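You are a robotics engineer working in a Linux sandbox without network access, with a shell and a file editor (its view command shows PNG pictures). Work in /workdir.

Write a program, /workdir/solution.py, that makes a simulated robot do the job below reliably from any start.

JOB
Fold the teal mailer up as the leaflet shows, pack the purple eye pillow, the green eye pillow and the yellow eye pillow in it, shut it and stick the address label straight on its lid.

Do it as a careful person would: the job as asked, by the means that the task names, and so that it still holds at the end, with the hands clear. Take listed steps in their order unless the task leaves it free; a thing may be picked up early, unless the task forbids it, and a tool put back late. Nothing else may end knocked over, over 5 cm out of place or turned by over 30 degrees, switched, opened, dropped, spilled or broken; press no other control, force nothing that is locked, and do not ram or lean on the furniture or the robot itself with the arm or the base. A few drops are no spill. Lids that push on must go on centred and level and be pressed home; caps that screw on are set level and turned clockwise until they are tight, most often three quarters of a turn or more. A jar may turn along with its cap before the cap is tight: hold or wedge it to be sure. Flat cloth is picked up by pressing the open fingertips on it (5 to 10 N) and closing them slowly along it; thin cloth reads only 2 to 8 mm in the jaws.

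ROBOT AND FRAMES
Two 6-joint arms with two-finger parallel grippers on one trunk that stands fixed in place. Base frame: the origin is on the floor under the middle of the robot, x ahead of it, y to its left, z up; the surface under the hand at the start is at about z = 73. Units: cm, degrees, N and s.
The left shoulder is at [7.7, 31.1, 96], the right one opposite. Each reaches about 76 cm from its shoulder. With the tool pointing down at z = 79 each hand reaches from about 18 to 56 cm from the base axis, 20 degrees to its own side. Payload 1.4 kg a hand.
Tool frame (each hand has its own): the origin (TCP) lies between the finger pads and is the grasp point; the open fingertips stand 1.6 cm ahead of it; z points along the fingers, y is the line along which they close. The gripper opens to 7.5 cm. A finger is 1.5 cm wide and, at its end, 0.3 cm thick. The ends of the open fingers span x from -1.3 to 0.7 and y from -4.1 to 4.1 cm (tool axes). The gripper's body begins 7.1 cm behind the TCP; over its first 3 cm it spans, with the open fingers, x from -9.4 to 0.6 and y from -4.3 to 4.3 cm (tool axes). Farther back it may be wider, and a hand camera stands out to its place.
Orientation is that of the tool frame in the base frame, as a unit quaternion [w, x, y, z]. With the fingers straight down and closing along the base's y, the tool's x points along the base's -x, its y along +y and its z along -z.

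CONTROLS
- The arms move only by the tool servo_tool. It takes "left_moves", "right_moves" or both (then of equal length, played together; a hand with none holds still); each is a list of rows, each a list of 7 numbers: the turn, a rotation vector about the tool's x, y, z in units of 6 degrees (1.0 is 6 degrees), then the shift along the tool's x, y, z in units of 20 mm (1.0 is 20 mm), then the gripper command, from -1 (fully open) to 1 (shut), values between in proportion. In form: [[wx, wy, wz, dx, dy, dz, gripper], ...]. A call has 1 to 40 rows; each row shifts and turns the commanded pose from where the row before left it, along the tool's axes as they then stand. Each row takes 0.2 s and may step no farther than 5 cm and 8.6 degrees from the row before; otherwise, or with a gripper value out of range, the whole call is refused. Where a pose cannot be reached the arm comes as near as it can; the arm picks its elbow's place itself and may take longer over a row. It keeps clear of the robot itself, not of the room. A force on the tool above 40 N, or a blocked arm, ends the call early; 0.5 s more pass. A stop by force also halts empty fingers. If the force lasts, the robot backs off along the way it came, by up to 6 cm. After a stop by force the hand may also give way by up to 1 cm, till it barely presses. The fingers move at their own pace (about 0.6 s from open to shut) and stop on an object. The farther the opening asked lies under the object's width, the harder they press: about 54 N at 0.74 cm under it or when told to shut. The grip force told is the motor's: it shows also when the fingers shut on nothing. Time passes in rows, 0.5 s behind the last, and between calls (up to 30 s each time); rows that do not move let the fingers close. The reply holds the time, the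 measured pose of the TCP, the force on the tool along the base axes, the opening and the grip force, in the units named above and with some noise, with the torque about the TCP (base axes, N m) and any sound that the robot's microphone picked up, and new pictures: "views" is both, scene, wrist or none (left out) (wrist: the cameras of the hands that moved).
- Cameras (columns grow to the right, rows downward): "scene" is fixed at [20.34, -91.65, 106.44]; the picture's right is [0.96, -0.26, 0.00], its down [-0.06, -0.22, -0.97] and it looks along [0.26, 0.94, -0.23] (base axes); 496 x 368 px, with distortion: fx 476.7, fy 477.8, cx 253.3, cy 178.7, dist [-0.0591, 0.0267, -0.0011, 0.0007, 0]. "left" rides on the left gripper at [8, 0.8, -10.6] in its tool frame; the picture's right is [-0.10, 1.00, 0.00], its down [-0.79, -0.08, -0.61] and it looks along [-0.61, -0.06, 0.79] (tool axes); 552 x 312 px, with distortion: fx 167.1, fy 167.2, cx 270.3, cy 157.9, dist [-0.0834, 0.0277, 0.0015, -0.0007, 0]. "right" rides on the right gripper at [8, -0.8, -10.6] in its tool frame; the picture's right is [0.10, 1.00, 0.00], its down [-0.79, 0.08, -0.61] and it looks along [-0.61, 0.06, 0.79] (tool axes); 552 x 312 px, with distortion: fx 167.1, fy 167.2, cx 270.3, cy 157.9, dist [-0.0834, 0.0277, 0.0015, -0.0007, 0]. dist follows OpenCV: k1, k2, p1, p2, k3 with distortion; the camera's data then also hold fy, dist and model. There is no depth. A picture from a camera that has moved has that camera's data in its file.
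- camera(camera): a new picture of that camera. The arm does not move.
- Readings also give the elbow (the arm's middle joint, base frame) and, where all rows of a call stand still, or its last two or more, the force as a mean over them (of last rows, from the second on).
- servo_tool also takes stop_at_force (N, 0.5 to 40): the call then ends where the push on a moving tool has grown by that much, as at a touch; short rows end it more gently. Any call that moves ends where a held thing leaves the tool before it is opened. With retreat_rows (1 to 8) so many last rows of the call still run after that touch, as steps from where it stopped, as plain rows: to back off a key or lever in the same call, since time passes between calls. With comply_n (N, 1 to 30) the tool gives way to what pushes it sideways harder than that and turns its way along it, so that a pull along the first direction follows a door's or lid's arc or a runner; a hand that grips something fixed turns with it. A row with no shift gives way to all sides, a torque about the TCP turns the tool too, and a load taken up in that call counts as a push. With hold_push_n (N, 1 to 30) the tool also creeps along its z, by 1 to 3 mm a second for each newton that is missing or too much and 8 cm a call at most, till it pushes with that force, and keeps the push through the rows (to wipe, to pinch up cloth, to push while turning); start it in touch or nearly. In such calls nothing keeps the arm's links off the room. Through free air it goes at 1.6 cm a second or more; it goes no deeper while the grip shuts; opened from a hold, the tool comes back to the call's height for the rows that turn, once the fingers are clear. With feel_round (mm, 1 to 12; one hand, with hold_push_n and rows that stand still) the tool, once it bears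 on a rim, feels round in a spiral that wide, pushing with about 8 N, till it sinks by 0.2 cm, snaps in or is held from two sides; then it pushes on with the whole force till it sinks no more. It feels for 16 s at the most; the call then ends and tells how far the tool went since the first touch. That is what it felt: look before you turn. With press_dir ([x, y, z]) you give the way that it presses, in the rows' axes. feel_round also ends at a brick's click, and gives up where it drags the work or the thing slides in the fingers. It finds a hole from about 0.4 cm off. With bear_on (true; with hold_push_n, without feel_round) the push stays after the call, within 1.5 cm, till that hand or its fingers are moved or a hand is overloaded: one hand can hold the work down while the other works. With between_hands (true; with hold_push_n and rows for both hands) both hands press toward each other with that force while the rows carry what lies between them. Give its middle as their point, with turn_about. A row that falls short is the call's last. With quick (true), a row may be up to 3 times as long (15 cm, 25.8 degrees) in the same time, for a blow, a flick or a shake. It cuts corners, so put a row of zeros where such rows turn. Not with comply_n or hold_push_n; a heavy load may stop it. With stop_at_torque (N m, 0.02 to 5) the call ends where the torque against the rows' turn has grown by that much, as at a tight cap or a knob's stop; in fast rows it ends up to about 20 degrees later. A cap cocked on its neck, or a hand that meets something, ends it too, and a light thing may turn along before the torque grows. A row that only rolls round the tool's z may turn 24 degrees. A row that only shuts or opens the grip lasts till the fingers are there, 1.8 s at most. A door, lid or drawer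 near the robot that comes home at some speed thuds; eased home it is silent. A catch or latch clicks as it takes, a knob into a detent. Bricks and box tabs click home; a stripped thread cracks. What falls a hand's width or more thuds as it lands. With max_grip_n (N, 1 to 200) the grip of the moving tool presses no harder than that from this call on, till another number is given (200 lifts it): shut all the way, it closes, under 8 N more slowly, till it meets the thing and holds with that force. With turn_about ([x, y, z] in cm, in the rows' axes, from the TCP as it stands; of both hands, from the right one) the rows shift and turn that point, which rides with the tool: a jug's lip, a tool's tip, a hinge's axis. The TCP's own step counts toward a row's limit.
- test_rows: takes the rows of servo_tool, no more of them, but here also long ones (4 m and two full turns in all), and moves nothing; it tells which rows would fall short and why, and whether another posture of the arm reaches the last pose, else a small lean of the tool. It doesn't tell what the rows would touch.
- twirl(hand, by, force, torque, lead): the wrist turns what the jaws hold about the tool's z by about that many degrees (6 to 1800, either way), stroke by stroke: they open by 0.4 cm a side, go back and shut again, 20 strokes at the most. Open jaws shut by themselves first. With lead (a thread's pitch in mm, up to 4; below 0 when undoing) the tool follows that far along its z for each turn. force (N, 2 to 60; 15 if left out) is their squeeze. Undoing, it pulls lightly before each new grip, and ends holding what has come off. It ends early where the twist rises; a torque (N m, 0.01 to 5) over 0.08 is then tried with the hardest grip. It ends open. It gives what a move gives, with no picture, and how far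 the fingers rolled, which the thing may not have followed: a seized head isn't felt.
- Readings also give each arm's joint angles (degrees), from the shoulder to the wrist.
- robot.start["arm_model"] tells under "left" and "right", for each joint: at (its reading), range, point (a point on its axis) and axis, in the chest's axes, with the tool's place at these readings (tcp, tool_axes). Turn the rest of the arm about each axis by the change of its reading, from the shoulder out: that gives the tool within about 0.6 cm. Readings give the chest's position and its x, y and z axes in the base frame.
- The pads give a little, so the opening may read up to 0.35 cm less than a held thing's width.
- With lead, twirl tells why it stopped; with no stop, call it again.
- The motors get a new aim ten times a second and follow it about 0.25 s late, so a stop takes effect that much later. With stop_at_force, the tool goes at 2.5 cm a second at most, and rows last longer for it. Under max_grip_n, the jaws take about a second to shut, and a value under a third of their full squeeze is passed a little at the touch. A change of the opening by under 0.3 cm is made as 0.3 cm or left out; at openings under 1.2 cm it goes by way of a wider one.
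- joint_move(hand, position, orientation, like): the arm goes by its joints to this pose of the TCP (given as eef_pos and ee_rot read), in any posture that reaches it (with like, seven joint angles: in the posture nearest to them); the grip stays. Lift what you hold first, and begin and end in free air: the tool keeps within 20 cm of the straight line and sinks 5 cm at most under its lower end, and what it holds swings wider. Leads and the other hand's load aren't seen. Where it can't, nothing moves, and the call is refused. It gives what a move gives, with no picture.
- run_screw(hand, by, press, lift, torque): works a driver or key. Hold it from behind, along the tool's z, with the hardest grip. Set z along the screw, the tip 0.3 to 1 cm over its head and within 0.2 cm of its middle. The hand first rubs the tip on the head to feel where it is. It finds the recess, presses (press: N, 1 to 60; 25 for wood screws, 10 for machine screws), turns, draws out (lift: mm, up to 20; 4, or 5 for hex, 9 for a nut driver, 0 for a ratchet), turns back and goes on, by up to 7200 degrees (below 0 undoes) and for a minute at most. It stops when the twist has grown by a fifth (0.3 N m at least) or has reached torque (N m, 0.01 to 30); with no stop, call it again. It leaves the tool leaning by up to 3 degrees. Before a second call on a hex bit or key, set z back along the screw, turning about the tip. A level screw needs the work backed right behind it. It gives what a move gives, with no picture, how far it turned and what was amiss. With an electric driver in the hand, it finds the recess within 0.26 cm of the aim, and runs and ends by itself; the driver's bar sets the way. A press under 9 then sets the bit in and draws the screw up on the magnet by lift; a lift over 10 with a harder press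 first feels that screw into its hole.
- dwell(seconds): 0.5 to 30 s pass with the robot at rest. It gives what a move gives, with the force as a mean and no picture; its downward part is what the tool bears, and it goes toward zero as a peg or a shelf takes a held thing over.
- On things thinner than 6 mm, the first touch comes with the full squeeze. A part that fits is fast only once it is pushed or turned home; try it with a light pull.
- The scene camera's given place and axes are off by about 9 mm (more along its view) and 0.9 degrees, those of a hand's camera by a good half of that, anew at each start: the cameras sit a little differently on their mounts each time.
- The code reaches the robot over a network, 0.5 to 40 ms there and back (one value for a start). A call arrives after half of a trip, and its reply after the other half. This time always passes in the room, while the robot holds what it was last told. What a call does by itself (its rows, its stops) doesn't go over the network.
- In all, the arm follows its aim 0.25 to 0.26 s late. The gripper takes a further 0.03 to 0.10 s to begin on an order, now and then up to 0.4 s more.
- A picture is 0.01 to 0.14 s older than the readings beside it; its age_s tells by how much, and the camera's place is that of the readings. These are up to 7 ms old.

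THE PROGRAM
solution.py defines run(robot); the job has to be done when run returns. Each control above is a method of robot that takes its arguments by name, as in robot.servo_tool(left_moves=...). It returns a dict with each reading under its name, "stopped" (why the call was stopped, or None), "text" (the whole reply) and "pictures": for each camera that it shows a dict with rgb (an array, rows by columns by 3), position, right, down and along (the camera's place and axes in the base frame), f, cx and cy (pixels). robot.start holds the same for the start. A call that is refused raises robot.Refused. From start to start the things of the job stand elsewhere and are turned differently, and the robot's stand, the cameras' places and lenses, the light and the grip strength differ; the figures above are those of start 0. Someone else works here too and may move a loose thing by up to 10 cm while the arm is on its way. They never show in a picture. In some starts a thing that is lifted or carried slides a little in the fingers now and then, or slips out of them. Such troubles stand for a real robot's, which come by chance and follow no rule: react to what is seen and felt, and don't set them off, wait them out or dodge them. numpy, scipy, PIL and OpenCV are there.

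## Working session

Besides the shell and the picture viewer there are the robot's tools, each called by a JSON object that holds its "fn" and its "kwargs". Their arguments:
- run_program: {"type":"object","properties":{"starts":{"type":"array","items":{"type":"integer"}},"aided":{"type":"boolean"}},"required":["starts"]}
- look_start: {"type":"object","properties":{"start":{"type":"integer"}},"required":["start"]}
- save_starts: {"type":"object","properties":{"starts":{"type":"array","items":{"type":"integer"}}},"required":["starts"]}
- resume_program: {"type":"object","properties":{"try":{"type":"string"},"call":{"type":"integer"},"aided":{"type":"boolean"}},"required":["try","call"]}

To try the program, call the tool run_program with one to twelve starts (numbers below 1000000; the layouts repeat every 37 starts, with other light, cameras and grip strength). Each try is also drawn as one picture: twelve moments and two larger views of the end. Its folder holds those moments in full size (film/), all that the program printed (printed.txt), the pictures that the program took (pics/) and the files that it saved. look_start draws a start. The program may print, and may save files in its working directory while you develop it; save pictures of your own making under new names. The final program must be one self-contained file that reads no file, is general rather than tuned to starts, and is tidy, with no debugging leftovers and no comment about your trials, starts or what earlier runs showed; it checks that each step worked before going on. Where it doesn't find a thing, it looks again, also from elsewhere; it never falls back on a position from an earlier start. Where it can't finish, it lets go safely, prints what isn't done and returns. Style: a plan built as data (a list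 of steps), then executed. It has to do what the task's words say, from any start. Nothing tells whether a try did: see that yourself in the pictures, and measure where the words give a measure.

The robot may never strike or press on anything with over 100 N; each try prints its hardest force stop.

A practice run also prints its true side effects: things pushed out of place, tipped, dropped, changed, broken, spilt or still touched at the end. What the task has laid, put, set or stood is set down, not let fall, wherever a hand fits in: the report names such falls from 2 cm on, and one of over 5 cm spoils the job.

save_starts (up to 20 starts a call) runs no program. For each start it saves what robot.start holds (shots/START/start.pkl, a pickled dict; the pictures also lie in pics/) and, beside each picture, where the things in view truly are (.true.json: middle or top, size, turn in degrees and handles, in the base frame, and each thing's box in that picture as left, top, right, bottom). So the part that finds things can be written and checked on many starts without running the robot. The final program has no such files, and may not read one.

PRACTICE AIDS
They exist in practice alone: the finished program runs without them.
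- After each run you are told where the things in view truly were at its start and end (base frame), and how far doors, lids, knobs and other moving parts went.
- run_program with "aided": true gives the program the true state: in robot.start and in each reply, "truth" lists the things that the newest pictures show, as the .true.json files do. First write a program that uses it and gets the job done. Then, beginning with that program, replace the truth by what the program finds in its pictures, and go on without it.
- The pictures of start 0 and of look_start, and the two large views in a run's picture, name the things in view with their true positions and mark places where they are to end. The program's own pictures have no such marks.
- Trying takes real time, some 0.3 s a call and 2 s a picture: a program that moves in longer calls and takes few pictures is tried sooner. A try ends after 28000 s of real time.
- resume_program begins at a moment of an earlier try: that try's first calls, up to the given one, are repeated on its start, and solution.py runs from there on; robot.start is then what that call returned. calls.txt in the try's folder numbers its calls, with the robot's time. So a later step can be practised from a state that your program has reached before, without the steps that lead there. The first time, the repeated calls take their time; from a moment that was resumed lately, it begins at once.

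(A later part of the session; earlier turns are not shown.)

```bash
cd /workdir; cat src/7a_poses.py src/7b_moves.py
```

```text
# ---------------------------------------------------------------- how the hands stand to the card

def flat_pinch(card, u, v, length, R, opening):
    """One finger on a crease at (u, v), the other beyond the edge of the panel; the tool point is the former."""
    out = card.towards(0, np.sign(v))
    R = rot(np.cross(out, EZ), -2.3) @ R
    at = tip(-np.sign(R[:, 1] @ out) * (opening / 2 + .15), -.3 - .7 * np.clip(8 * R[2, 0], -1, 1))
    return Way(card.at(u, v, .25) - out * max(opening - length - .45, .15), R, opening, at)


def rolled(card, way, a):
    """A flat pinch, rolled about its crease so that the panel rises."""
    return way.turned(way.p, rot(card.towards(np.sign((way.p - card.centre) @ card.axes()[:, 1]), 0), a))


def inner_handle(card, a, up, tilt, u):
    """Open fingers before and round the right inner wall at a degrees, and shut ones that hold it `up` degrees."""
    below = 6.4 * sind(up - a) + .8
    r = max(3, (below * cosd(up) + .45) / sind(up))
    grip = Way(card.at(u, -17.9 - r * cosd(up), .15 + r * sind(up)), card.ori(tilt, up - 90), 0, tip())
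    around = grip.but(o=below + 1.5, at=tip(below / 2 - .75))
    return [around.but((7.5 - r) * card.towards(0, -cosd(up), sind(up))), around, grip]


def pin(card, u, v, *tilts):
    return Way(card.at(u, v, .3), card.ori(*tilts), 0, tip())


def under_lid(card, a, rest=0, o=None, du=None):
    """The left hand's lower finger bears the lid while the back wall stands at a degrees."""
    along, behind = card.towards(cosd(a), 0, sind(a)), lambda a: card.towards(sind(a), 0, -cosd(a))
    r, o = ramp(a, 8, 12, 25, 9, 100, 9, 135, 9.8), (.7 if a < 60 else 2.5) if o is None else o
    du = ramp(a, 10, -.2, 40, -.25, 70, -.3, 90, -.3, 115, -.12, 145, -.1) if du is None else du
    wrist = card.towards(du, 1, ramp(a, 10, .4, 25, .3, 60, .25, 90, .3, 115, .35, 145, .42))
    p = card.at(6.65, ramp(a, 8, 10.5, 25, 8.6, 70, 8.6, 100, 8.9), .15) + r * along + .3 * behind(a)
    R = frame(-wrist, y=behind(a - ramp(a, 90, 0, 115, 15)))
    return Way(p, R, o, tip(o / 2 + .15), -behind(a) * crease(a, 21, rest) / r)


def under_wing(card, v):
    return under_lid(card, 3, o=3).slack(p=card.at(19, v, .4))


def round_lid(card, a):
    """Open fingers on either side of the lid, and the way there."""
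    way = under_lid(card, a, du=0).slack(o=6, at=tip(1.1))
    return [way.but(card.towards(0, 8, 2.4)), way]


def behind_wall(card, a, rest=0, push=0, out=0):
    """Shut fingers behind the lid and, farther over, behind the back wall itself."""
    r, behind = ramp(a, 80, 10, 90, 9.5, 102, 8, 115, 5.3), card.towards(sind(a), 0, -cosd(a))
    p = card.at(6.65 + r * cosd(a), ramp(a, 80, 9, 102, 8) + out, .15 + r * sind(a)) + .45 * behind
    tilt, lean = ramp(a, 80, 62, 115, 40, 140, 20), ramp(a, 60, 12, 75, 5, 115, -15, 140, -10)
    R = card.ori(tilt, lean, ramp(a, 80, 75, 140, 62))
    return Way(p, R, 0, tip(), -behind * (push + crease(a, 21, rest) / r))


def ear_handle(card, a, o=0, out=0):
    """The left front ear between the fingers, with the front wall at a degrees."""
    R, swing = card.axes() @ rot(EY, a), ramp(a, 0, 0, 20, 12, 45, 25, 70, 33)
    up, along = -R[:, 0], R @ vec(0, cosd(30), sind(30))
    fingers = frame(-along * cosd(swing) - up * sind(swing), y=R @ vec(0, sind(30), -cosd(30)))
    force = R[:, 2] * crease(a, 21) / 3.4 * (o == 0)
    return Way(card.at(-6.65, 10.5 + out, .15) + 3.6 * up + 2.2 * along, fingers, o, tip(), force)


def wall_clamp(card, o, push=9, u=-6.1):
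    """The right hand's rear finger stands on the base, behind the front wall."""
    return Way(card.at(u, -7.5, .3), card.ori(-20, 2 * (o < 1), 90), o, tip(-o / 2), -push * EZ)


def behind_ear(card, h, wall, a):
    """Shut fingers that push an ear which stands at a degrees."""
    k, name = SIDE[h], f'{h} {wall} ear'
    R, t = card.frames({name: a})[name]
    if wall == 'back':
        u = ramp(a, 30, 9.5, 80, 9.95)
        tilts = (ramp(a, 10, -12, 60, -25, 100, -35, 150, -42), k * ramp(a, 0, 47, 100, 32, 165, 22),
                 k * ramp(a, 20, 0, 60, 15))
    else:
        u, tilts = -9.95, (ramp(a, 100, 0, 150, 10), k * ramp(a, 100, 20, 150, 30), k * 30)
    p = t + R @ vec(u, k * 14.8, ramp(a, -26, -1.9, 0, -1.3, 60, -.7))
    return Way(p, card.ori(*tilts), 0, tip(), R[:, 2] * crease(a, 6) / 4.3)


def beside_ear(card, h, wall, a):
    """From where the fingers get behind an ear."""
    return behind_ear(card, h, wall, a).slack(card.towards(0, 3 * SIDE[h], 2.5) if wall == 'back' else 5 * EZ)


def ear_tips(card, a, o=0, push=0):
    """The tips of both left ears between the fingers, with the back wall at a degrees."""
    p = card.on('left back ear', 7.85, 15.6, 0, {'back': a, 'left back ear': 90})
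    return Way(p, card.ori(ramp(a, 70, -52, 91, -40)), o, tip(), -push * EZ)


def before_wing(card, a):
    return Way(card.on('left wing', 20, 13.7, .6, {'left wing': a}), card.ori(-40, 25), 0, tip(x=-1))


def under_side(card, h, v):
    return Way(card.at(0, SIDE[h] * v, .8), card.ori(-33, 50 if h == LEFT else -36), 0, tip())


def rolling(card, h, outer, bend, r, lean, o=None):
    """One finger on the inner wall, r from its crease. With no opening given, the other bears the outer wall."""
    def way(a):
        return vec(cosd(a), sind(a))

    k, top, inner = SIDE[h], ramp(bend, 0, 0, 40, 9, 100, 16, 150, 25, 180, 70), outer + bend
    lever, normal = 6.53 * way(outer) + .68 * way(outer + top) + r * way(inner), way(inner + 90)
    p, force = vec(10.8, .15) + lever - .33 * normal, normal * crease(outer, 13) / max(lever @ way(inner), 8)
    if outer > 80:
        force = ramp(inner, 140, -1.5, 180, -2, 255, -1), min(normal[1] * (crease(bend - top, 13) / r + .7), -.5)
    if o is None:
        o = max((.15 - (lever - .33 * normal) @ way(outer - 90)) / (way(-lean) @ way(outer - 90)) - .15, .9)
    R = card.ori(ramp(inner, 205, -33, 255, -42), k * lean)
    return Way(card.at(1.5, k * p[0], p[1]), R, o, tip(-k * (o / 2 + .15)), card.towards(0, k * force[0], force[1]))


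def rolls(card, h):
    """The waypoints that roll a side wall up and over, as far as 55 degrees past level."""
    return [rolling(card, h, *stage) for stage in (
        (10, 12, 4.8, 48, 0), (14, 20, 4.4, 50, 0), (25, 35, 4, 50, 0), (40, 48, 3.8, 50, 0), (54, 57, 3.8, 50, 4),
        (66, 64, 3.9, 50, 6.5), (80, 72, 4.2, 50), (91, 90, 4.6, 36), (91, 115, 4.7, 20), (91, 145, 4.6, 8))]


def side_grip(card, h, u, z, tilt, o):
    return Way(card.at(u, SIDE[h] * 10.46, z), card.ori(tilt), o, tip())


def palm_on_side(card, h, o):
    return Way(card.at(-4.3, SIDE[h] * 10.46, 7.2), card.ori(-47), o, vec(.5, 0, -7.1))


def face_grip(card, h, name, u, v, swing, o, angles, forward=0, up=1):
    """Fingers from the side on both faces of the lid or one of its flaps."""
    R, t = card.frames(angles)[name]
    fingers = R @ frame((-sind(swing), -SIDE[h] * cosd(swing), 0), x=-EX * up)
    return Way(t + R @ vec(u, SIDE[h] * v, forward), fingers, o, tip())


def tuck_grip(card, a, o=0, v=6.8):
    way = face_grip(card, LEFT, 'tuck', 29.3, v, 15, o, {'tuck': a}, up=-1)
    return way.but(T=card.towards(0, -1) * crease(a, 19) / 100 * (o == 0))


def wing_grip(card, h, a, o=0, v=11.8):
    way = face_grip(card, h, f'{h} wing', 20.3, v, 32, o, {f'{h} wing': a})
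    return way.but(T=-SIDE[h] * EZ * crease(a, 12) / 100 * (o == 0))


def beside_lid(card, h, a, gap, v):
    """One finger behind the lid, which stands at a degrees, and the other so far in front of it."""
    u, swing = (20.6, 15) if h == LEFT else (21.6, 17)
    return face_grip(card, h, 'lid', u, v, swing, gap + .8, {'lid': a}, gap / 2 - .4)


def behind_wing(card, h, a, rest):
    r = ramp(a, 40, 2.7, 90, 3.7, 120, 4)
    way = beside_lid(card, h, 0, r * sind(a) + .15, 9.7 + r * cosd(a) + .15 * sind(a))
    return way.but(F=card.towards(0, -SIDE[h]) * crease(a + 4, 12, rest) / r * sind(a))


def lid_grip(card, h, a, share=1.):
    """The lid and its folded wing between the fingers, with its hinge pressed down."""
    way, force = beside_lid(card, h, a, 1.1, 6.6), -5 * EZ
    torque = np.cross(card.at(6.65, SIDE[h] * 7, 6.65) - way.p, force) + card.towards(0, -1) * crease(a, 19)
    return way.but(o=0, F=force * share, T=torque * share / 100)


def backstop(card):
    return Way(card.at(7.3, 2, 5.6), card.ori(47, 0, 75), 0, tip())


def straddle(card, lid, tuck, r, tilt, o=None):
    """One finger on the tuck flap, r from its crease, and the other on the lid."""
    def way(a):
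        return card.towards(-sind(a), 0, cosd(a))

    corner, across = card.at(6.65, 0, 6.66) + 12.94 * way(lid), card.towards(cosd(tilt), 0, -sind(tilt))
    p, normal = corner + r * way(lid + tuck) - .15 * way(lid + tuck + 90), -way(lid + 90)
    if o is None:
        o = np.clip(((corner - p) @ normal + .15) / (across @ normal), 0, 7.5)
    R = frame(card.towards(-sind(tilt), 0, -cosd(tilt)), x=card.towards(0, -1))
    bend = crease(tuck, 19, 49) / r
    pull = (crease(lid, 21, 30) - bend * (r + 12.94 * cosd(tuck))) / (12.94 * sind(tuck))
    force = bend * way(lid + tuck + 90) + pull * way(lid + tuck)
    return Way(p, R @ rot(EY, -10), o, tip(-np.sign(R[:, 1] @ across) * o / 2), force)


def level_pinch(p, heading, dip, o):
    """Fingers one above the other."""
    return Way(p, frame(vec(cosd(heading) * cosd(dip), sind(heading) * cosd(dip), -sind(dip)), y=-EZ), o, tip())


def label_grip(label, swing, o=0):
    """The end of the label that hangs over its feeder, between the fingers."""
    return level_pinch(label.centre + label.R @ vec(-3.2, np.clip(-swing / 40, -1.7, 1.7), 0), label.yaw + swing, 30, o)


def on_lid(card, u, z=0):
    """A point of the line along which the label is to lie."""
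    return card.on('lid', 19.7 - u, -2, -.15 - z)


def laying(card, swing, a, z=0):
    """The held end of the label, which leans by a degrees and whose far end is on the lid."""
    p = on_lid(card, 4.5 - 7.7 * cosd(a), 7.7 * sind(a) + z) + card.towards(0, np.clip(-swing / 40, -1.7, 1.7))
    return level_pinch(p, card.yaw + swing, np.clip(a - 3, 22, 30), 0)


def pillow_grip(pillow, turn, tilt, along, lean, twist=0):
    p = pillow.centre + rot(EZ, pillow.yaw + turn) @ vec(along, 0, -.55 + 3 * abs(sind(lean)) + .5 * abs(sind(tilt)))
    return Way(p, rot(EZ, pillow.yaw + turn + twist) @ rot(EX, -lean) @ rot(EY, tilt) @ DOWN, 7.5, tip())


def pillow_balls(pillow, way):
    """Balls that fill a pillow, in the frame of the tool that has gripped it."""
    points = pillow.centre + vec(*itertools.product((-5, -2.5, 2.5, 5), (-1.8, 1.8), (0,))) @ pillow.R.T
    return np.c_[(points - way.point()) @ way.R, np.full((len(points), 2), (.9, FINGER))]


def stacked(card, level):
    return Block(card.at(1, 0, .3 + PILLOW[2] * (level + .5)), card.yaw + 90, PILLOW, 0)


# The waypoints that decide where the card should lie for each part of the work.

def flat_work(card):
    pinch = flat_pinch(card, 19.6, 9.7, 5.34, card.ori(-35), 6.6)
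    return {LEFT: [pinch, rolled(card, pinch, 38), under_wing(card, 16.7),
                   *(under_lid(card, a) for a in (8, 25, 55, 90, 120, 146)), round_lid(card, 70)[0],
                   behind_wall(card, 59, out=8), *(behind_wall(card, a) for a in (70, 110, 156))],
            RIGHT: [*inner_handle(card, 26, 58, -15, -4.5), pin(card, -3.5, -9.2, -12, -50),
                    pin(card, -5.2, -14.8, 5, -35)]}


def front_work(card):
    card = card.copy(angles={'front': 86, 'back': 75})
    return {LEFT: [flat_pinch(card, -9.5, 10.5, 6.02, card.ori(), 7.3), ear_handle(card, 0, 2.2, 5),
                   ear_handle(card, 70), round_lid(card, 80)[0], ear_tips(card, 69), ear_tips(card, 91),
                   *(behind_ear(card, LEFT, wall, a) for wall in ('front', 'back') for a in (-26, 60, 160))],
            RIGHT: [pin(card, .5, -6, -22, -25), wall_clamp(card, 7.5), wall_clamp(card, 0)]}


def side_work(card, h):
    card = card.copy(angles={'front': 86, 'back': 90})
    return {h: [under_side(card, h, 25.7), *rolls(card, h), palm_on_side(card, h, 0), beside_ear(card, h, 'back', -26),
                *(behind_ear(card, h, wall, a) for wall in ('front', 'back') for a in (-26, 60, 160))],
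            OTHER[h]: [ear_tips(card, 91) if h == RIGHT else side_grip(card, RIGHT, 1.5, 1, -38, 0)]}


def lid_work(card):
    card = card.copy(angles={'back': 90})
    ways = {h: [wing_grip(card, h, 3, 3.5, 17.5), wing_grip(card, h, 78), beside_lid(card, h, 0, 1.7, 16.5),
                lid_grip(card, h, 0)] for h in HANDS}
    ways[LEFT] += [tuck_grip(card, 0, 3, 12), tuck_grip(card, 50), tuck_grip(card, 104), lid_grip(card, LEFT, 58)]
    ways[RIGHT] += [side_grip(card, RIGHT, -1, 3, -42, 0)]
    return ways


def pack_work(card):
    return {LEFT: [pillow_grip(stacked(card, 0), 180, tilt, 0, -12).but(z * EZ) for tilt in (0, -20) for z in (0, 9)],
            RIGHT: [side_grip(card, RIGHT, -1, 3, -42, 0)]}


def shut_work(card):
    card = card.copy(angles={'back': 90, 'lid': 90})
    return {LEFT: [backstop(card).but(card.towards(1.5, 0, 1)), beside_lid(card, LEFT, 29, 3.4, 15), lid_grip(card, LEFT, 29)],
            RIGHT: [straddle(card, 30, 49, 3.9, -20), straddle(card, 56, 114, 3.6, -30), laying(card, 0, 33, 3),
                    laying(card, 0, 6).but(card.towards(-5, 0))]}


# ---------------------------------------------------------------- getting about

def hover(way, up):
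    """Above a waypoint, with the fingers nearer to plumb."""
    return way.slack(up * EZ, R=from_rotvec(.4 * np.cross(way.R[:, 2], -EZ)) @ way.R)


def home(h):
    return Way(vec(31, 33 * SIDE[h], 93), DOWN)


class Worker:
    """Moves the hands round the things on the table and keeps track of the card."""

    def __init__(self, robot):
        self.driver = Driver(robot)
        self.eyes, self.arm, self.way = Eyes(self.driver), self.driver.arm, self.driver.way
        self.card, self.blocks, self.unsure, self.rivals, self.sites, self.held = None, {}, {}, [], {}, {}

    def move(self, h, *ways, **options):
        self.driver.move({h: list(ways)}, **options)

    def room(self, h, Q, opening, card, fingers=False, other=None):
        """Room to spare at each posture, with the other hand where it is or at the waypoint given."""
        g = OTHER[h]
        q, o = (self.arm[g].joints(other), other.o) if other else (self.driver.aim[g], self.way[g].o)
        room = clearance(self.arm[h].balls(Q, opening), self.arm[g].balls(q, o), card, self.blocks, fingers)
        return np.min(list(room.values()), 0)

    def rooms(self, h, ways, card=None, other=None):
        """Room to spare at each waypoint, counting that of the joints too."""
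        Q = self.arm[h].solve(np.array([w.point() for w in ways]), np.array([w.R for w in ways]))
        pressing = Q + [self.arm[h].sag(q, way, 1) for q, way in zip(Q, ways)]
        return np.min([self.room(h, Q, ways[0].o or 0, card, other=other), (Arm.margin(Q) - 4) / 3,
                       clearance(self.arm[h].balls(pressing, 0))['shelf'] + 1.2], 0)

    def choose(self, h, make, *choices, card=None, other=None):
        """The first choice for which the waypoints that `make` gives have room, or else the roomiest; and its room."""
        options = sorted(itertools.product(*map(enumerate, choices)), key=lambda o: sum(rank for rank, _ in o))
        options = [[value for _, value in option] for option in options]
        rooms = self.rooms(h, [way for option in options for way in make(*option)], card, other)
        rooms = np.minimum(rooms.reshape(len(options), -1).min(1), .2)
        return options[rooms.argmax()], rooms.max()

    def route(self, h, goal, opening):
        """Postures that lead to the goal round the card, the other things and the other arm."""
        arm, start, card = self.arm[h], self.driver.aim[h], self.card and self.card.raised()

        def room(Q):
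            tips = arm.balls(Q, opening)[0][..., 2].min(-1) - TABLE - 1
            return np.minimum(self.room(h, Q, opening, card, fingers=True), tips)

        def lack(vias):
            stops = [start, *vias, goal]
            Q = np.vstack([np.linspace(a, b, int(np.abs(b - a).max() / 3) + 2) for a, b in zip(stops, stops[1:])])
            away = norm(arm.true(Q)[0][:, None] - places)
            return (np.minimum((at_ends - .3 + .2 * away).min(1), 1.5) - room(Q)).max()

        at_ends, places = room(np.array([start, goal])), arm.true(np.array([start, goal]))[0]
        random, best = np.random.default_rng(0), (lack([]), [])
        for i in range(240):
            if best[0] <= 0:
                break
            vias = []
            for t in [random.uniform(.2, .8)] if i % 2 else (.1, .9):
                p, R = arm.true(start + t * (goal - start))
                aside = vec(-4, 3 * SIDE[h], 6) + 5 * random.normal(size=3)
                vias.append(arm.solve(p + aside * min(.4 + i / 30, 1.5), R))
            if arm.margin(np.array(vias)).min() > 3:
                best = min(best, (lack(vias), vias), key=lambda found: found[0])
        if best[0] > 2.5:
            raise Trouble(f'no free way for the {h} hand')
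        return best[1]

    def go(self, h, way):
        """Travel through free air."""
        self.driver.set_offset(h, ZERO)
        vias = self.route(h, self.arm[h].joints(way), max(way.o or 0, self.way[h].o))
        vias = [Way(*self.arm[h].true(q), way.o, joint=True) for q in vias]
        self.move(h, *vias, way.but(joint=True), speed=24, turn=42)

    def lift(self, h, shift):
        self.move(h, self.way[h].slack(), self.way[h].slack(shift), speed=14)

    def home(self, *hands):
        for h in hands:
            self.go(h, home(h))

    def accept(self, h):
        """Let a hand that has taken hold of something stay where it has got to."""
        way = self.way[h]
        self.move(h, way.but((self.driver.point(h, way.at) - way.p) * (1, 1, 0)))

    def require(self, condition, trouble):
        if not condition:
            raise Trouble(trouble)

    def gap(self, h, expected):
        """The opening of a hand."""
        return self.driver.opening(h)

    def require_grip(self, h, what, thickness=.3, tolerance=.2):
        self.require(abs(self.gap(h, thickness) - thickness) < tolerance, f'the {h} hand does not hold the {what}')

    def require_bent(self, name, low, high=180):
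        angle = self.card.angle[name]
        self.require(low <= angle <= high, f'the {name} panel stands at {angle:.0f} degrees')

    def let_go(self, h):
        """Open a hand a little and draw it back along its fingers, or upwards if there is no room for that."""
        way = self.way[h].slack()
        self.move(h, way)
        if self.driver.opening(h) < 2.5:
            way = way.but(o=2.5)
            self.move(h, way, hold=2, grip=200)
        (up, back), _ = self.choose(h, lambda up, back: [way.but(back * unit(up * EZ - way.R[:, 2]))],
                                    (0, 1, 4), (8, 5))
        self.move(h, way.but(back * unit(up * EZ - way.R[:, 2])), speed=8)

    def free_hands(self):
        """Take the hands off the card, however they hold it."""
        for h in sorted(HANDS, key=lambda h: norm(self.way[h].F)):
            near = cKDTree(self.card.cloud()).query(self.driver.point(h, tip()))[0] < 5 if self.card else False
            if near and h not in self.held:
                self.let_go(h)

    def give_up(self):
        """Let go of everything and take the hands away, as far as that can be done."""
        self.held.clear()
        for action in (self.free_hands, *(lambda h=h: self.go(h, home(h).but(o=3)) for h in HANDS)):
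            with contextlib.suppress(Trouble, self.driver.robot.Refused):
                action()

    def recover(self):
        self.free_hands()
        if self.card:
            self.unsure = {name: 12 for name in self.unsure}
            self.inspect(*(h for h in HANDS if h not in self.held))

    def expect(self, angles, doubt=10, *rivals):
        """The next look starts from these angles, and also from any rivals."""
        self.card, self.rivals = self.card.copy(angles=angles), self.rivals + list(rivals)
        self.unsure.update(dict.fromkeys(angles, doubt))

    def views(self, *cameras):
        return [self.eyes.view(self.eyes.shoot(camera)) for camera in cameras]

    def look(self, *hands, aim=None):
        """Fit the card to new pictures; tells whether it was seen. The hand `aim` learns how far off it stands."""
        views = self.views(*hands, SCENE)
        fit = track([self.card, *(self.card.copy(angles=angles) for angles in self.rivals)], views, self.unsure)
        if fit.matched < 30 or fit.share < .5:
            return False
        self.card = self.card.copy(fit.card.place(), {name: fit.card.angle[name] for name in self.unsure})
        self.rivals = []
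        self.unsure = {name: 3 if name in ('front', 'back', 'lid') else min(fit.doubt[name], 6) for name in self.unsure}
        if aim:
            error, eye = fit.errors[hands.index(aim)], views[hands.index(aim)].p
            offset = error[:3] + np.cross(np.radians(error[3:]), self.driver.point(aim, tip()) - eye)
            self.driver.set_offset(aim, np.clip(offset, -.5, .5))
        return True

    def approach(self, h, make):
        """Go to the waypoint that `make` gives and look at the card; follow it if it has been moved."""
        for _ in range(3):
            before = make()
            self.go(h, before)
            if not self.look(h, aim=h):
                self.inspect(h)
                self.go(h, make())
                return
            if norm(make().p - before.p) < 1.5:
                return

    def inspect(self, *hands):
        """Look at the card from one place after another until it is seen."""
        for u, v, z, tilt, lean in ((-9, 19, 15, -20, 20), (-12, 10, 20, -25, 5), (0, 27, 20, 0, 35)):
            for h in hands:
                self.go(h, Way(self.card.at(u, SIDE[h] * v, z), self.card.ori(tilt, SIDE[h] * lean)))
            if self.look(*hands):
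                return
        raise Trouble('the mailer is not in sight')
```

```bash
cd /workdir; cat src/8b_fold.py
```

```text
# ---------------------------------------------------------------- folding the tray

class Folder(Surveyor):
    """Folds the walls. A step that finds its work done already returns at once."""

    def bent(self, name, angle):
        return self.card.angle[name] >= angle

    def check(self, h, angles, *least, doubt=10):
        """Look whether the creases rest at about these angles, and at least at those given after them."""
        self.expect(angles, doubt, {name: self.card.angle[name] for name in angles})
        if not self.look(h):
            self.inspect(h)
        for name, low in zip(angles, least):
            self.require_bent(name, low)

    def shift(self, h, part):
        """Slide the card, which the hand holds, to the site for a part of the work."""
        moved, way = self.card.copy(self.sites[part]), self.way[h]
        if (np.abs(moved.place() - self.card.place()) < (1.5, 1.5, 4)).all():
            return
        goal = way.turned(self.card.centre, rot(EZ, moved.yaw - self.card.yaw)).but(moved.centre - self.card.centre)
        self.move(h, goal, speed=5, turn=12)
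        self.card = moved

    def hold_down(self, u, v, tilts, force):
        self.approach(RIGHT, lambda: pin(self.card, u, v, *tilts).but(11 * EZ))
        way = pin(self.card, u, v, *tilts)
        self.move(RIGHT, way.but(1.2 * EZ), way.but(.6 * EZ), way, way.but(F=-force * EZ), speed=15)

    def pinch_up(self, h, way, length, turns):
        """Pinch a flat panel between its crease and its edge and roll the hand; False if the edge slips off."""
        def standing(p, o):
            return way.but(p=p, at=vec(way.at[0], np.sign(way.at[1]) * (o / 2 + .15), way.at[2]))

        out = unit(way.R[:, 1] * (1, 1, 0)) * -np.sign(way.at[1])
        axis, p = np.cross(out, EZ), way.p + out * (way.o - length - .6)
        self.move(h, way.but(2 * EZ), way.but(EZ), speed=15)
        self.driver.settle(h, .2)
        self.move(h, way, way.but(F=-13 * EZ, T=-.3 * axis), speed=4, hold=1)
        for n, turn in enumerate(turns):
            self.move(h, standing(p, length - .1).but(o=0, F=-13 * EZ, T=-.3 * axis * (n == 0)), hold=8, grip=8)
            held = self.gap(h, length - .2)
            p = self.driver.point(h, standing(p, held).at)
            for a, give in ((14, .8), (turn, 1.5)):
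                if self.gap(h, held) > max(held - give, length - 1.5):
                    self.move(h, standing(p, held).but(R=rot(axis, a) @ way.R, o=0, F=-14 * EZ), turn=20)
            if self.gap(h, held) < max(held, length - .5) - 1.5:
                self.lift(h, 2 * EZ)
                self.move(h, way.but(5 * EZ), grip=200)
                return False
            self.driver.wait(3)
            p = p - .3 * out
            self.move(h, standing(p, 7.5).but(R=self.way[h].R, o=7.5, F=-4 * EZ), hold=1, grip=200)
            self.move(h, standing(p, 7.5).but(o=7.5, F=-4 * EZ), standing(p, 7.5).but(o=7.5, F=-12 * EZ))
        self.lift(h, 8 * EZ)
        return True

    def prise(self, h, name, us, v, length, tilts, turns, enough):
        """Raise a panel so far that a finger gets under it."""
        def make(u, tilt):
            return flat_pinch(self.card, u, v, length, self.card.ori(tilt), min(7.5, length + 1.3))

        def pressed(*choice):
            return [rolled(self.card, make(*choice), a).but(F=-14 * EZ) for a in (0, turns[-1])]

        for _ in range(5):
            if self.bent(name, enough):
                return
            choice, _ = self.choose(h, pressed, us, tilts)
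            self.approach(h, lambda: make(*choice).but(9 * EZ))
            raised = self.pinch_up(h, make(*choice), length, turns)
            self.check(h, {name: .55 * turns[-1] - 6 if raised else self.card.angle[name]}, doubt=6)
        self.require_bent(name, enough)

    def lay_straight(self):
        """Draw the flat card to its site by the right inner wall."""
        if np.abs(self.card.place() - self.sites['flat']).max() < 1.5:
            return
        there = self.card.copy(self.sites['flat'])
        grip, _ = self.choose(RIGHT, lambda *c: inner_handle(self.card, *c) + inner_handle(there, *c),
                              [np.clip(self.card.angle['right inner'] - 2, 20, 27)], (45, 58, 70),
                              (-15, -25, 0, -35, 12, 25), (0, -4.5, 4.5))
        self.approach(RIGHT, lambda: inner_handle(self.card, *grip)[0].but(6 * EZ))
        self.move(RIGHT, *inner_handle(self.card, *grip), hold=3, grip=200)
        self.require_grip(RIGHT, 'inner wall')
        self.shift(RIGHT, 'flat')
        self.require_grip(RIGHT, 'inner wall')
        before, around, _ = inner_handle(self.card, *grip)
        self.move(RIGHT, around, hold=1)
        self.move(RIGHT, before, before.but(6 * EZ))
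        self.check(RIGHT, {'right inner': 28})
        self.require(norm(self.card.place()[:2] - self.sites['flat'][:2]) < 3, 'the mailer has not followed the hand')

    def onto_lid(self):
        self.approach(LEFT, lambda: round_lid(self.card, self.card.angle['back'])[0])
        self.move(LEFT, *round_lid(self.card, self.card.angle['back']))

    def off_lid(self, a):
        far, near = round_lid(self.card, a)
        self.move(LEFT, near, hold=1)
        self.move(LEFT, far)

    def raise_back(self):
        """Get under the left wing and lift the lid, and the back wall with it, right over."""
        if self.bent('back', 45):
            return
        self.hold_down(-3.5, -9.2, (-12, -50), 20)
        self.approach(LEFT, lambda: under_wing(self.card, 16.7).but(9 * EZ))
        self.move(LEFT, under_wing(self.card, 16.7), under_wing(self.card, 11), speed=6)
        self.move(LEFT, under_lid(self.card, 8), hold=3)
        self.move(LEFT, *(under_lid(self.card, a) for a in (16, 25, 35, 45, 55)), speed=6)
        self.move(LEFT, *(under_lid(self.card, a) for a in range(66, 147, 10)), speed=8)
        self.move(LEFT, *(under_lid(self.card, a, 70) for a in (115, 100, 85, 70)), speed=8)
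        self.off_lid(68)
        self.lift(RIGHT, 11 * EZ)
        self.check(LEFT, {'back': 69, 'lid': 0, 'left wing': 15}, 45)

    def crease_back(self):
        """Press the back wall nearly flat, so that it springs back to nearly upright."""
        self.hold_down(-5.2, -14.8, (5, -35), 22)
        a = min(self.card.angle['back'] - 10, 65)
        self.go(LEFT, behind_wall(self.card, a, 180, out=8))
        self.move(LEFT, behind_wall(self.card, a, 180), *(behind_wall(self.card, a, 72) for a in range(70, 141, 10)),
                  speed=8)
        for a, push in ((148, 5), (152, 11), (156, 16)):
            self.move(LEFT, behind_wall(self.card, a, 0, push), speed=4, hold=2)
        self.move(LEFT, *(behind_wall(self.card, a, 90) for a in (145, 132, 119, 106, 93, 80, 72)),
                  behind_wall(self.card, 72, 180, out=8), speed=9)
        self.lift(RIGHT, 11 * EZ)
        self.expect({'left back ear': -12, 'right back ear': -12, 'right wing': -4}, 6)
        self.check(LEFT, {'back': 80}, 72, doubt=6)

    def carry_by_lid(self):
        self.onto_lid()
        a = self.card.angle['back']
        way = under_lid(self.card, a, 180, 0, 0)
        self.move(LEFT, way.but(o=2.5, at=tip(.9)))
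        self.move(LEFT, way, hold=2, grip=200)
        self.require_grip(LEFT, 'lid')
        self.shift(LEFT, 'front')
        self.require_grip(LEFT, 'lid')
        self.off_lid(a)
        self.check(LEFT, {'back': a}, 65, doubt=4)

    def over_front(self):
        """The right hand's rear finger comes to stand on the base, with the other one before the front wall."""
        self.approach(RIGHT, lambda: wall_clamp(self.card, 7.5, 0, -5.9).but(11 * EZ))
        way = wall_clamp(self.card, 7.5, 0, -5.9)
        self.move(RIGHT, way.but(4.5 * EZ), way.but(EZ), way, way.but(F=-11 * EZ), speed=14)

    def raise_front(self):
        """Lift the front wall by its left ear, and hand it over to the right hand."""
        self.prise(LEFT, 'left front ear', [-9.5], 10.5, 6.02, [0], [40], 9)
        self.go(LEFT, ear_handle(self.card, 0, 2.2, 5).but(7 * EZ))
        self.hold_down(.5, -6, (-22, -25), 21)
        self.look(LEFT, aim=LEFT)
        self.move(LEFT, *(ear_handle(self.card, 0, 2.2, out).but(.5 * EZ) for out in (5, 0)))
        self.move(LEFT, ear_handle(self.card, 0), hold=4, grip=15)
        self.require_grip(LEFT, 'front ear')
        self.expect({'front': 35, 'left front ear': 28}, 8)
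        self.move(LEFT, *(ear_handle(self.card, a) for a in range(10, 71, 10)), speed=5)
        self.driver.wait(3)
        self.move(LEFT, ear_handle(self.card, 35).slack())
        self.lift(RIGHT, 11 * EZ)
        self.over_front()
        self.require_grip(LEFT, 'front ear')
        self.move(LEFT, *(ear_handle(self.card, a) for a in (46, 58, 70)), speed=6)
        self.move(RIGHT, wall_clamp(self.card, 3.2, 11), hold=2)
        self.move(LEFT, ear_handle(self.card, 68, 3), ear_handle(self.card, 68, 3, 5).but(1.5 * EZ), grip=200)
        self.move(LEFT, hover(self.way[LEFT], 7), speed=14)
        self.expect({'left front ear': 16}, 6)

    def clamp_front(self):
        """Shut the right hand on the front wall: it comes upright between the fingers."""
        if self.bent('front', 25):
            self.over_front()
        else:
            self.raise_front()
        self.move(RIGHT, *(wall_clamp(self.card, o) for o in np.arange(self.way[RIGHT].o - .4, 1.8, -.4)),
                  wall_clamp(self.card, 0, 11, -6.65), hold=4, grip=200)
        self.move(RIGHT, self.way[RIGHT].but(F=-17 * EZ))
        self.require_grip(RIGHT, 'front wall')
        self.accept(RIGHT)
        self.expect({'front': 87}, 4)

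    def fold_ear(self, h, wall):
        """Push an ear right over, so that it springs back to about a right angle."""
        name, back = f'{h} {wall} ear', wall == 'back'
        if self.bent(name, 76):
            return
        start = -26 if self.card.angle[name] < 50 else 5
        self.approach(h, lambda: hover(beside_ear(self.card, h, wall, start), 6 if back else 3))
        ways = [behind_ear(self.card, h, wall, a) for a in (start, *np.linspace(start + 16, 165 if back else 152, 13))]
        self.move(h, beside_ear(self.card, h, wall, start), *ways, speed=7, hold=3)
        self.lift(h, self.card.towards(-1.5 if back else 1.5, 0, 7))
        self.check(h, {name: 84}, 60)

    def tap_back(self):
        """Freshen the back wall's crease."""
        self.onto_lid()
        self.move(LEFT, *(under_lid(self.card, a, 75, 6, 0) for a in (88, 100, 85)))
        self.off_lid(79)
        self.check(LEFT, {'back': 78}, 66, doubt=6)

    def hold_ears(self):
        """Pinch the tips of both left ears and draw them down to the base: that holds both walls upright."""
        def over():
            return ear_tips(self.card, self.card.angle['back'], 5).but(self.card.towards(-2, .5, 9))

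        self.approach(LEFT, over)
        card, a = self.card, self.card.angle['back']
        way = ear_tips(card, a, 5).but(card.towards(0, .5))
        self.move(LEFT, way.but(card.towards(-1, 0, 4)), way)
        self.driver.settle(LEFT, .2)
        self.move(LEFT, ear_tips(card, a, 1.3), hold=2)
        self.move(LEFT, ear_tips(card, a), hold=6, grip=8)
        self.move(LEFT, *(ear_tips(card, b, 0, 4) for b in np.linspace(a, 91, 4)[1:]), speed=3, hold=1)
        self.move(LEFT, ear_tips(card, 91, 0, 13).but(-.4 * EZ), speed=3, hold=1)
        self.move(LEFT, self.way[LEFT].but(), hold=3, grip=200)
        self.require_grip(LEFT, 'ears', .4, .3)
        self.move(RIGHT, self.way[RIGHT].slack(o=3), hold=2)
        self.lift(RIGHT, 10 * EZ)
        self.move(LEFT, ear_tips(card, 91).but(.1 * EZ))
        self.shift(LEFT, RIGHT)
        self.move(LEFT, self.way[LEFT].but(-.3 * EZ, F=-13 * EZ))
        self.expect({'back': 90, 'front': 87, 'left back ear': 90, 'left front ear': 90}, 5)

    def flatten_wing(self):
        """The wing that was raised for a finger is pushed flat again, out of the side wall's way."""
        if not self.bent('left wing', 7):
            return
        way = before_wing(self.card, 48)
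        self.go(LEFT, way.but(self.card.towards(-2, 2, 2)))
        self.move(LEFT, way, *(before_wing(self.card, a) for a in (10, -15, -45)), speed=6, hold=2)
        self.move(LEFT, before_wing(self.card, 0), way.but(self.card.towards(-1, 2)))
        self.expect({'left wing': 0}, 5)

    def roll_side(self, h):
        """Roll a side wall up, over the ears and down inside. The other hand tips the tray if the wall lies flat."""
        g, held = OTHER[h], self.way[OTHER[h]]
        self.approach(h, lambda: hover(under_side(self.card, h, 25.7), 9))
        card, ways = self.card, rolls(self.card, h)
        if not self.bent(f'{h} inner', 15):
            tipped = held.turned(card.at(0, -10.8), rot(card.towards(1, 0), 7))
            self.move(g, held.but(F=-3 * EZ), tipped.but(F=-3 * EZ), turn=15)
        self.move(h, under_side(card, h, 25.7), under_side(card, h, 22.6))
        self.driver.move({g: [held.but(F=-3 * EZ), held], h: ways[:2]}, turn=15)
        self.move(h, *ways[2:6], speed=8)
        self.move(h, *ways[6:], speed=5)
        self.expect({f'{h} outer': 47, f'{h} top': 35, f'{h} inner': 50}, 15)

    def latch_side(self, h):
        """Shut the double wall and press it down; tells whether its tabs have clicked into the base."""
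        def closing(o, z):
            return Way(self.card.at(1.9, SIDE[h] * 11, z), self.card.ori(-44), o, tip(SIDE[h] * o / 2))

        clicks, palm = self.driver.clicks, palm_on_side(self.card, h, 1.4)
        self.move(h, closing(2.6, 3.2), closing(1.7, 3.5), closing(0, 3.8).but(self.card.towards(0, -.5 * SIDE[h])),
                  hold=4, grip=35, speed=2)
        if 1.1 < self.gap(h, .9) < 2.3:
            self.move(h, self.way[h].but(.7 * EZ), hold=4, grip=200)
        if abs(self.gap(h, .9) - .9) > .35:
            return False
        self.move(h, self.way[h].but(o=1.4), hold=1)
        self.move(h, palm, speed=4)
        for force in (14, 20, 25, 30, 35):
            locked = self.clicked(clicks)
            self.move(h, palm.but(F=-force * EZ), hold=2)
            self.move(h, self.way[h].but(o=0), hold=3, grip=35)
            if locked or norm(self.driver.force(h)) > 28:
                break
        self.move(h, palm.but(.8 * EZ, o=0))
        self.move(h, palm.but(.8 * EZ, o=2.5), hold=2, grip=200)
        return self.clicked(clicks)

    def lock_side(self, h):
        for _ in range(3):
            self.roll_side(h)
            if self.latch_side(h):
                return self.expect(ROLLED[h], 2)
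            self.off_side(h)
        raise Trouble(f'the {h} side wall does not lock')

    def clicked(self, before):
        return self.driver.clicks > before

    def grip_side(self, u, z, tilt):
        """The right hand, which stands round the right wall, takes hold of it."""
        way = side_grip(self.card, RIGHT, u, z, tilt, 2.6)
        self.move(RIGHT, way.but(EZ), way)
        self.move(RIGHT, way.but(o=0), hold=3, grip=200)
        self.require_grip(RIGHT, 'side wall', .95, .35)

    def slide_tray(self, part, force):
        self.move(RIGHT, self.way[RIGHT].but(F=-EZ))
        self.shift(RIGHT, part)
        self.move(RIGHT, self.way[RIGHT].but(F=-force * EZ))
        self.require_grip(RIGHT, 'side wall', .95, .35)

    def take_tray(self, part, u, z, tilt, force):
        """Slide the tray to a site by its right wall, and keep it pressed to the table there."""
        self.approach(RIGHT, lambda: side_grip(self.card, RIGHT, u, 3, tilt, 2.6).but(self.card.towards(-2, 0, 7)))
        self.grip_side(u, z, tilt)
        self.slide_tray(part, force)

    def off_side(self, h):
        way, o = self.way[h].slack(), min(self.driver.opening(h) + 2, 7.5)
        self.move(h, way)
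        self.move(h, way.but(o=o), hold=1, grip=200)
        self.move(h, way.but(self.card.towards(-4, 0, 9), o=o), speed=14)
```

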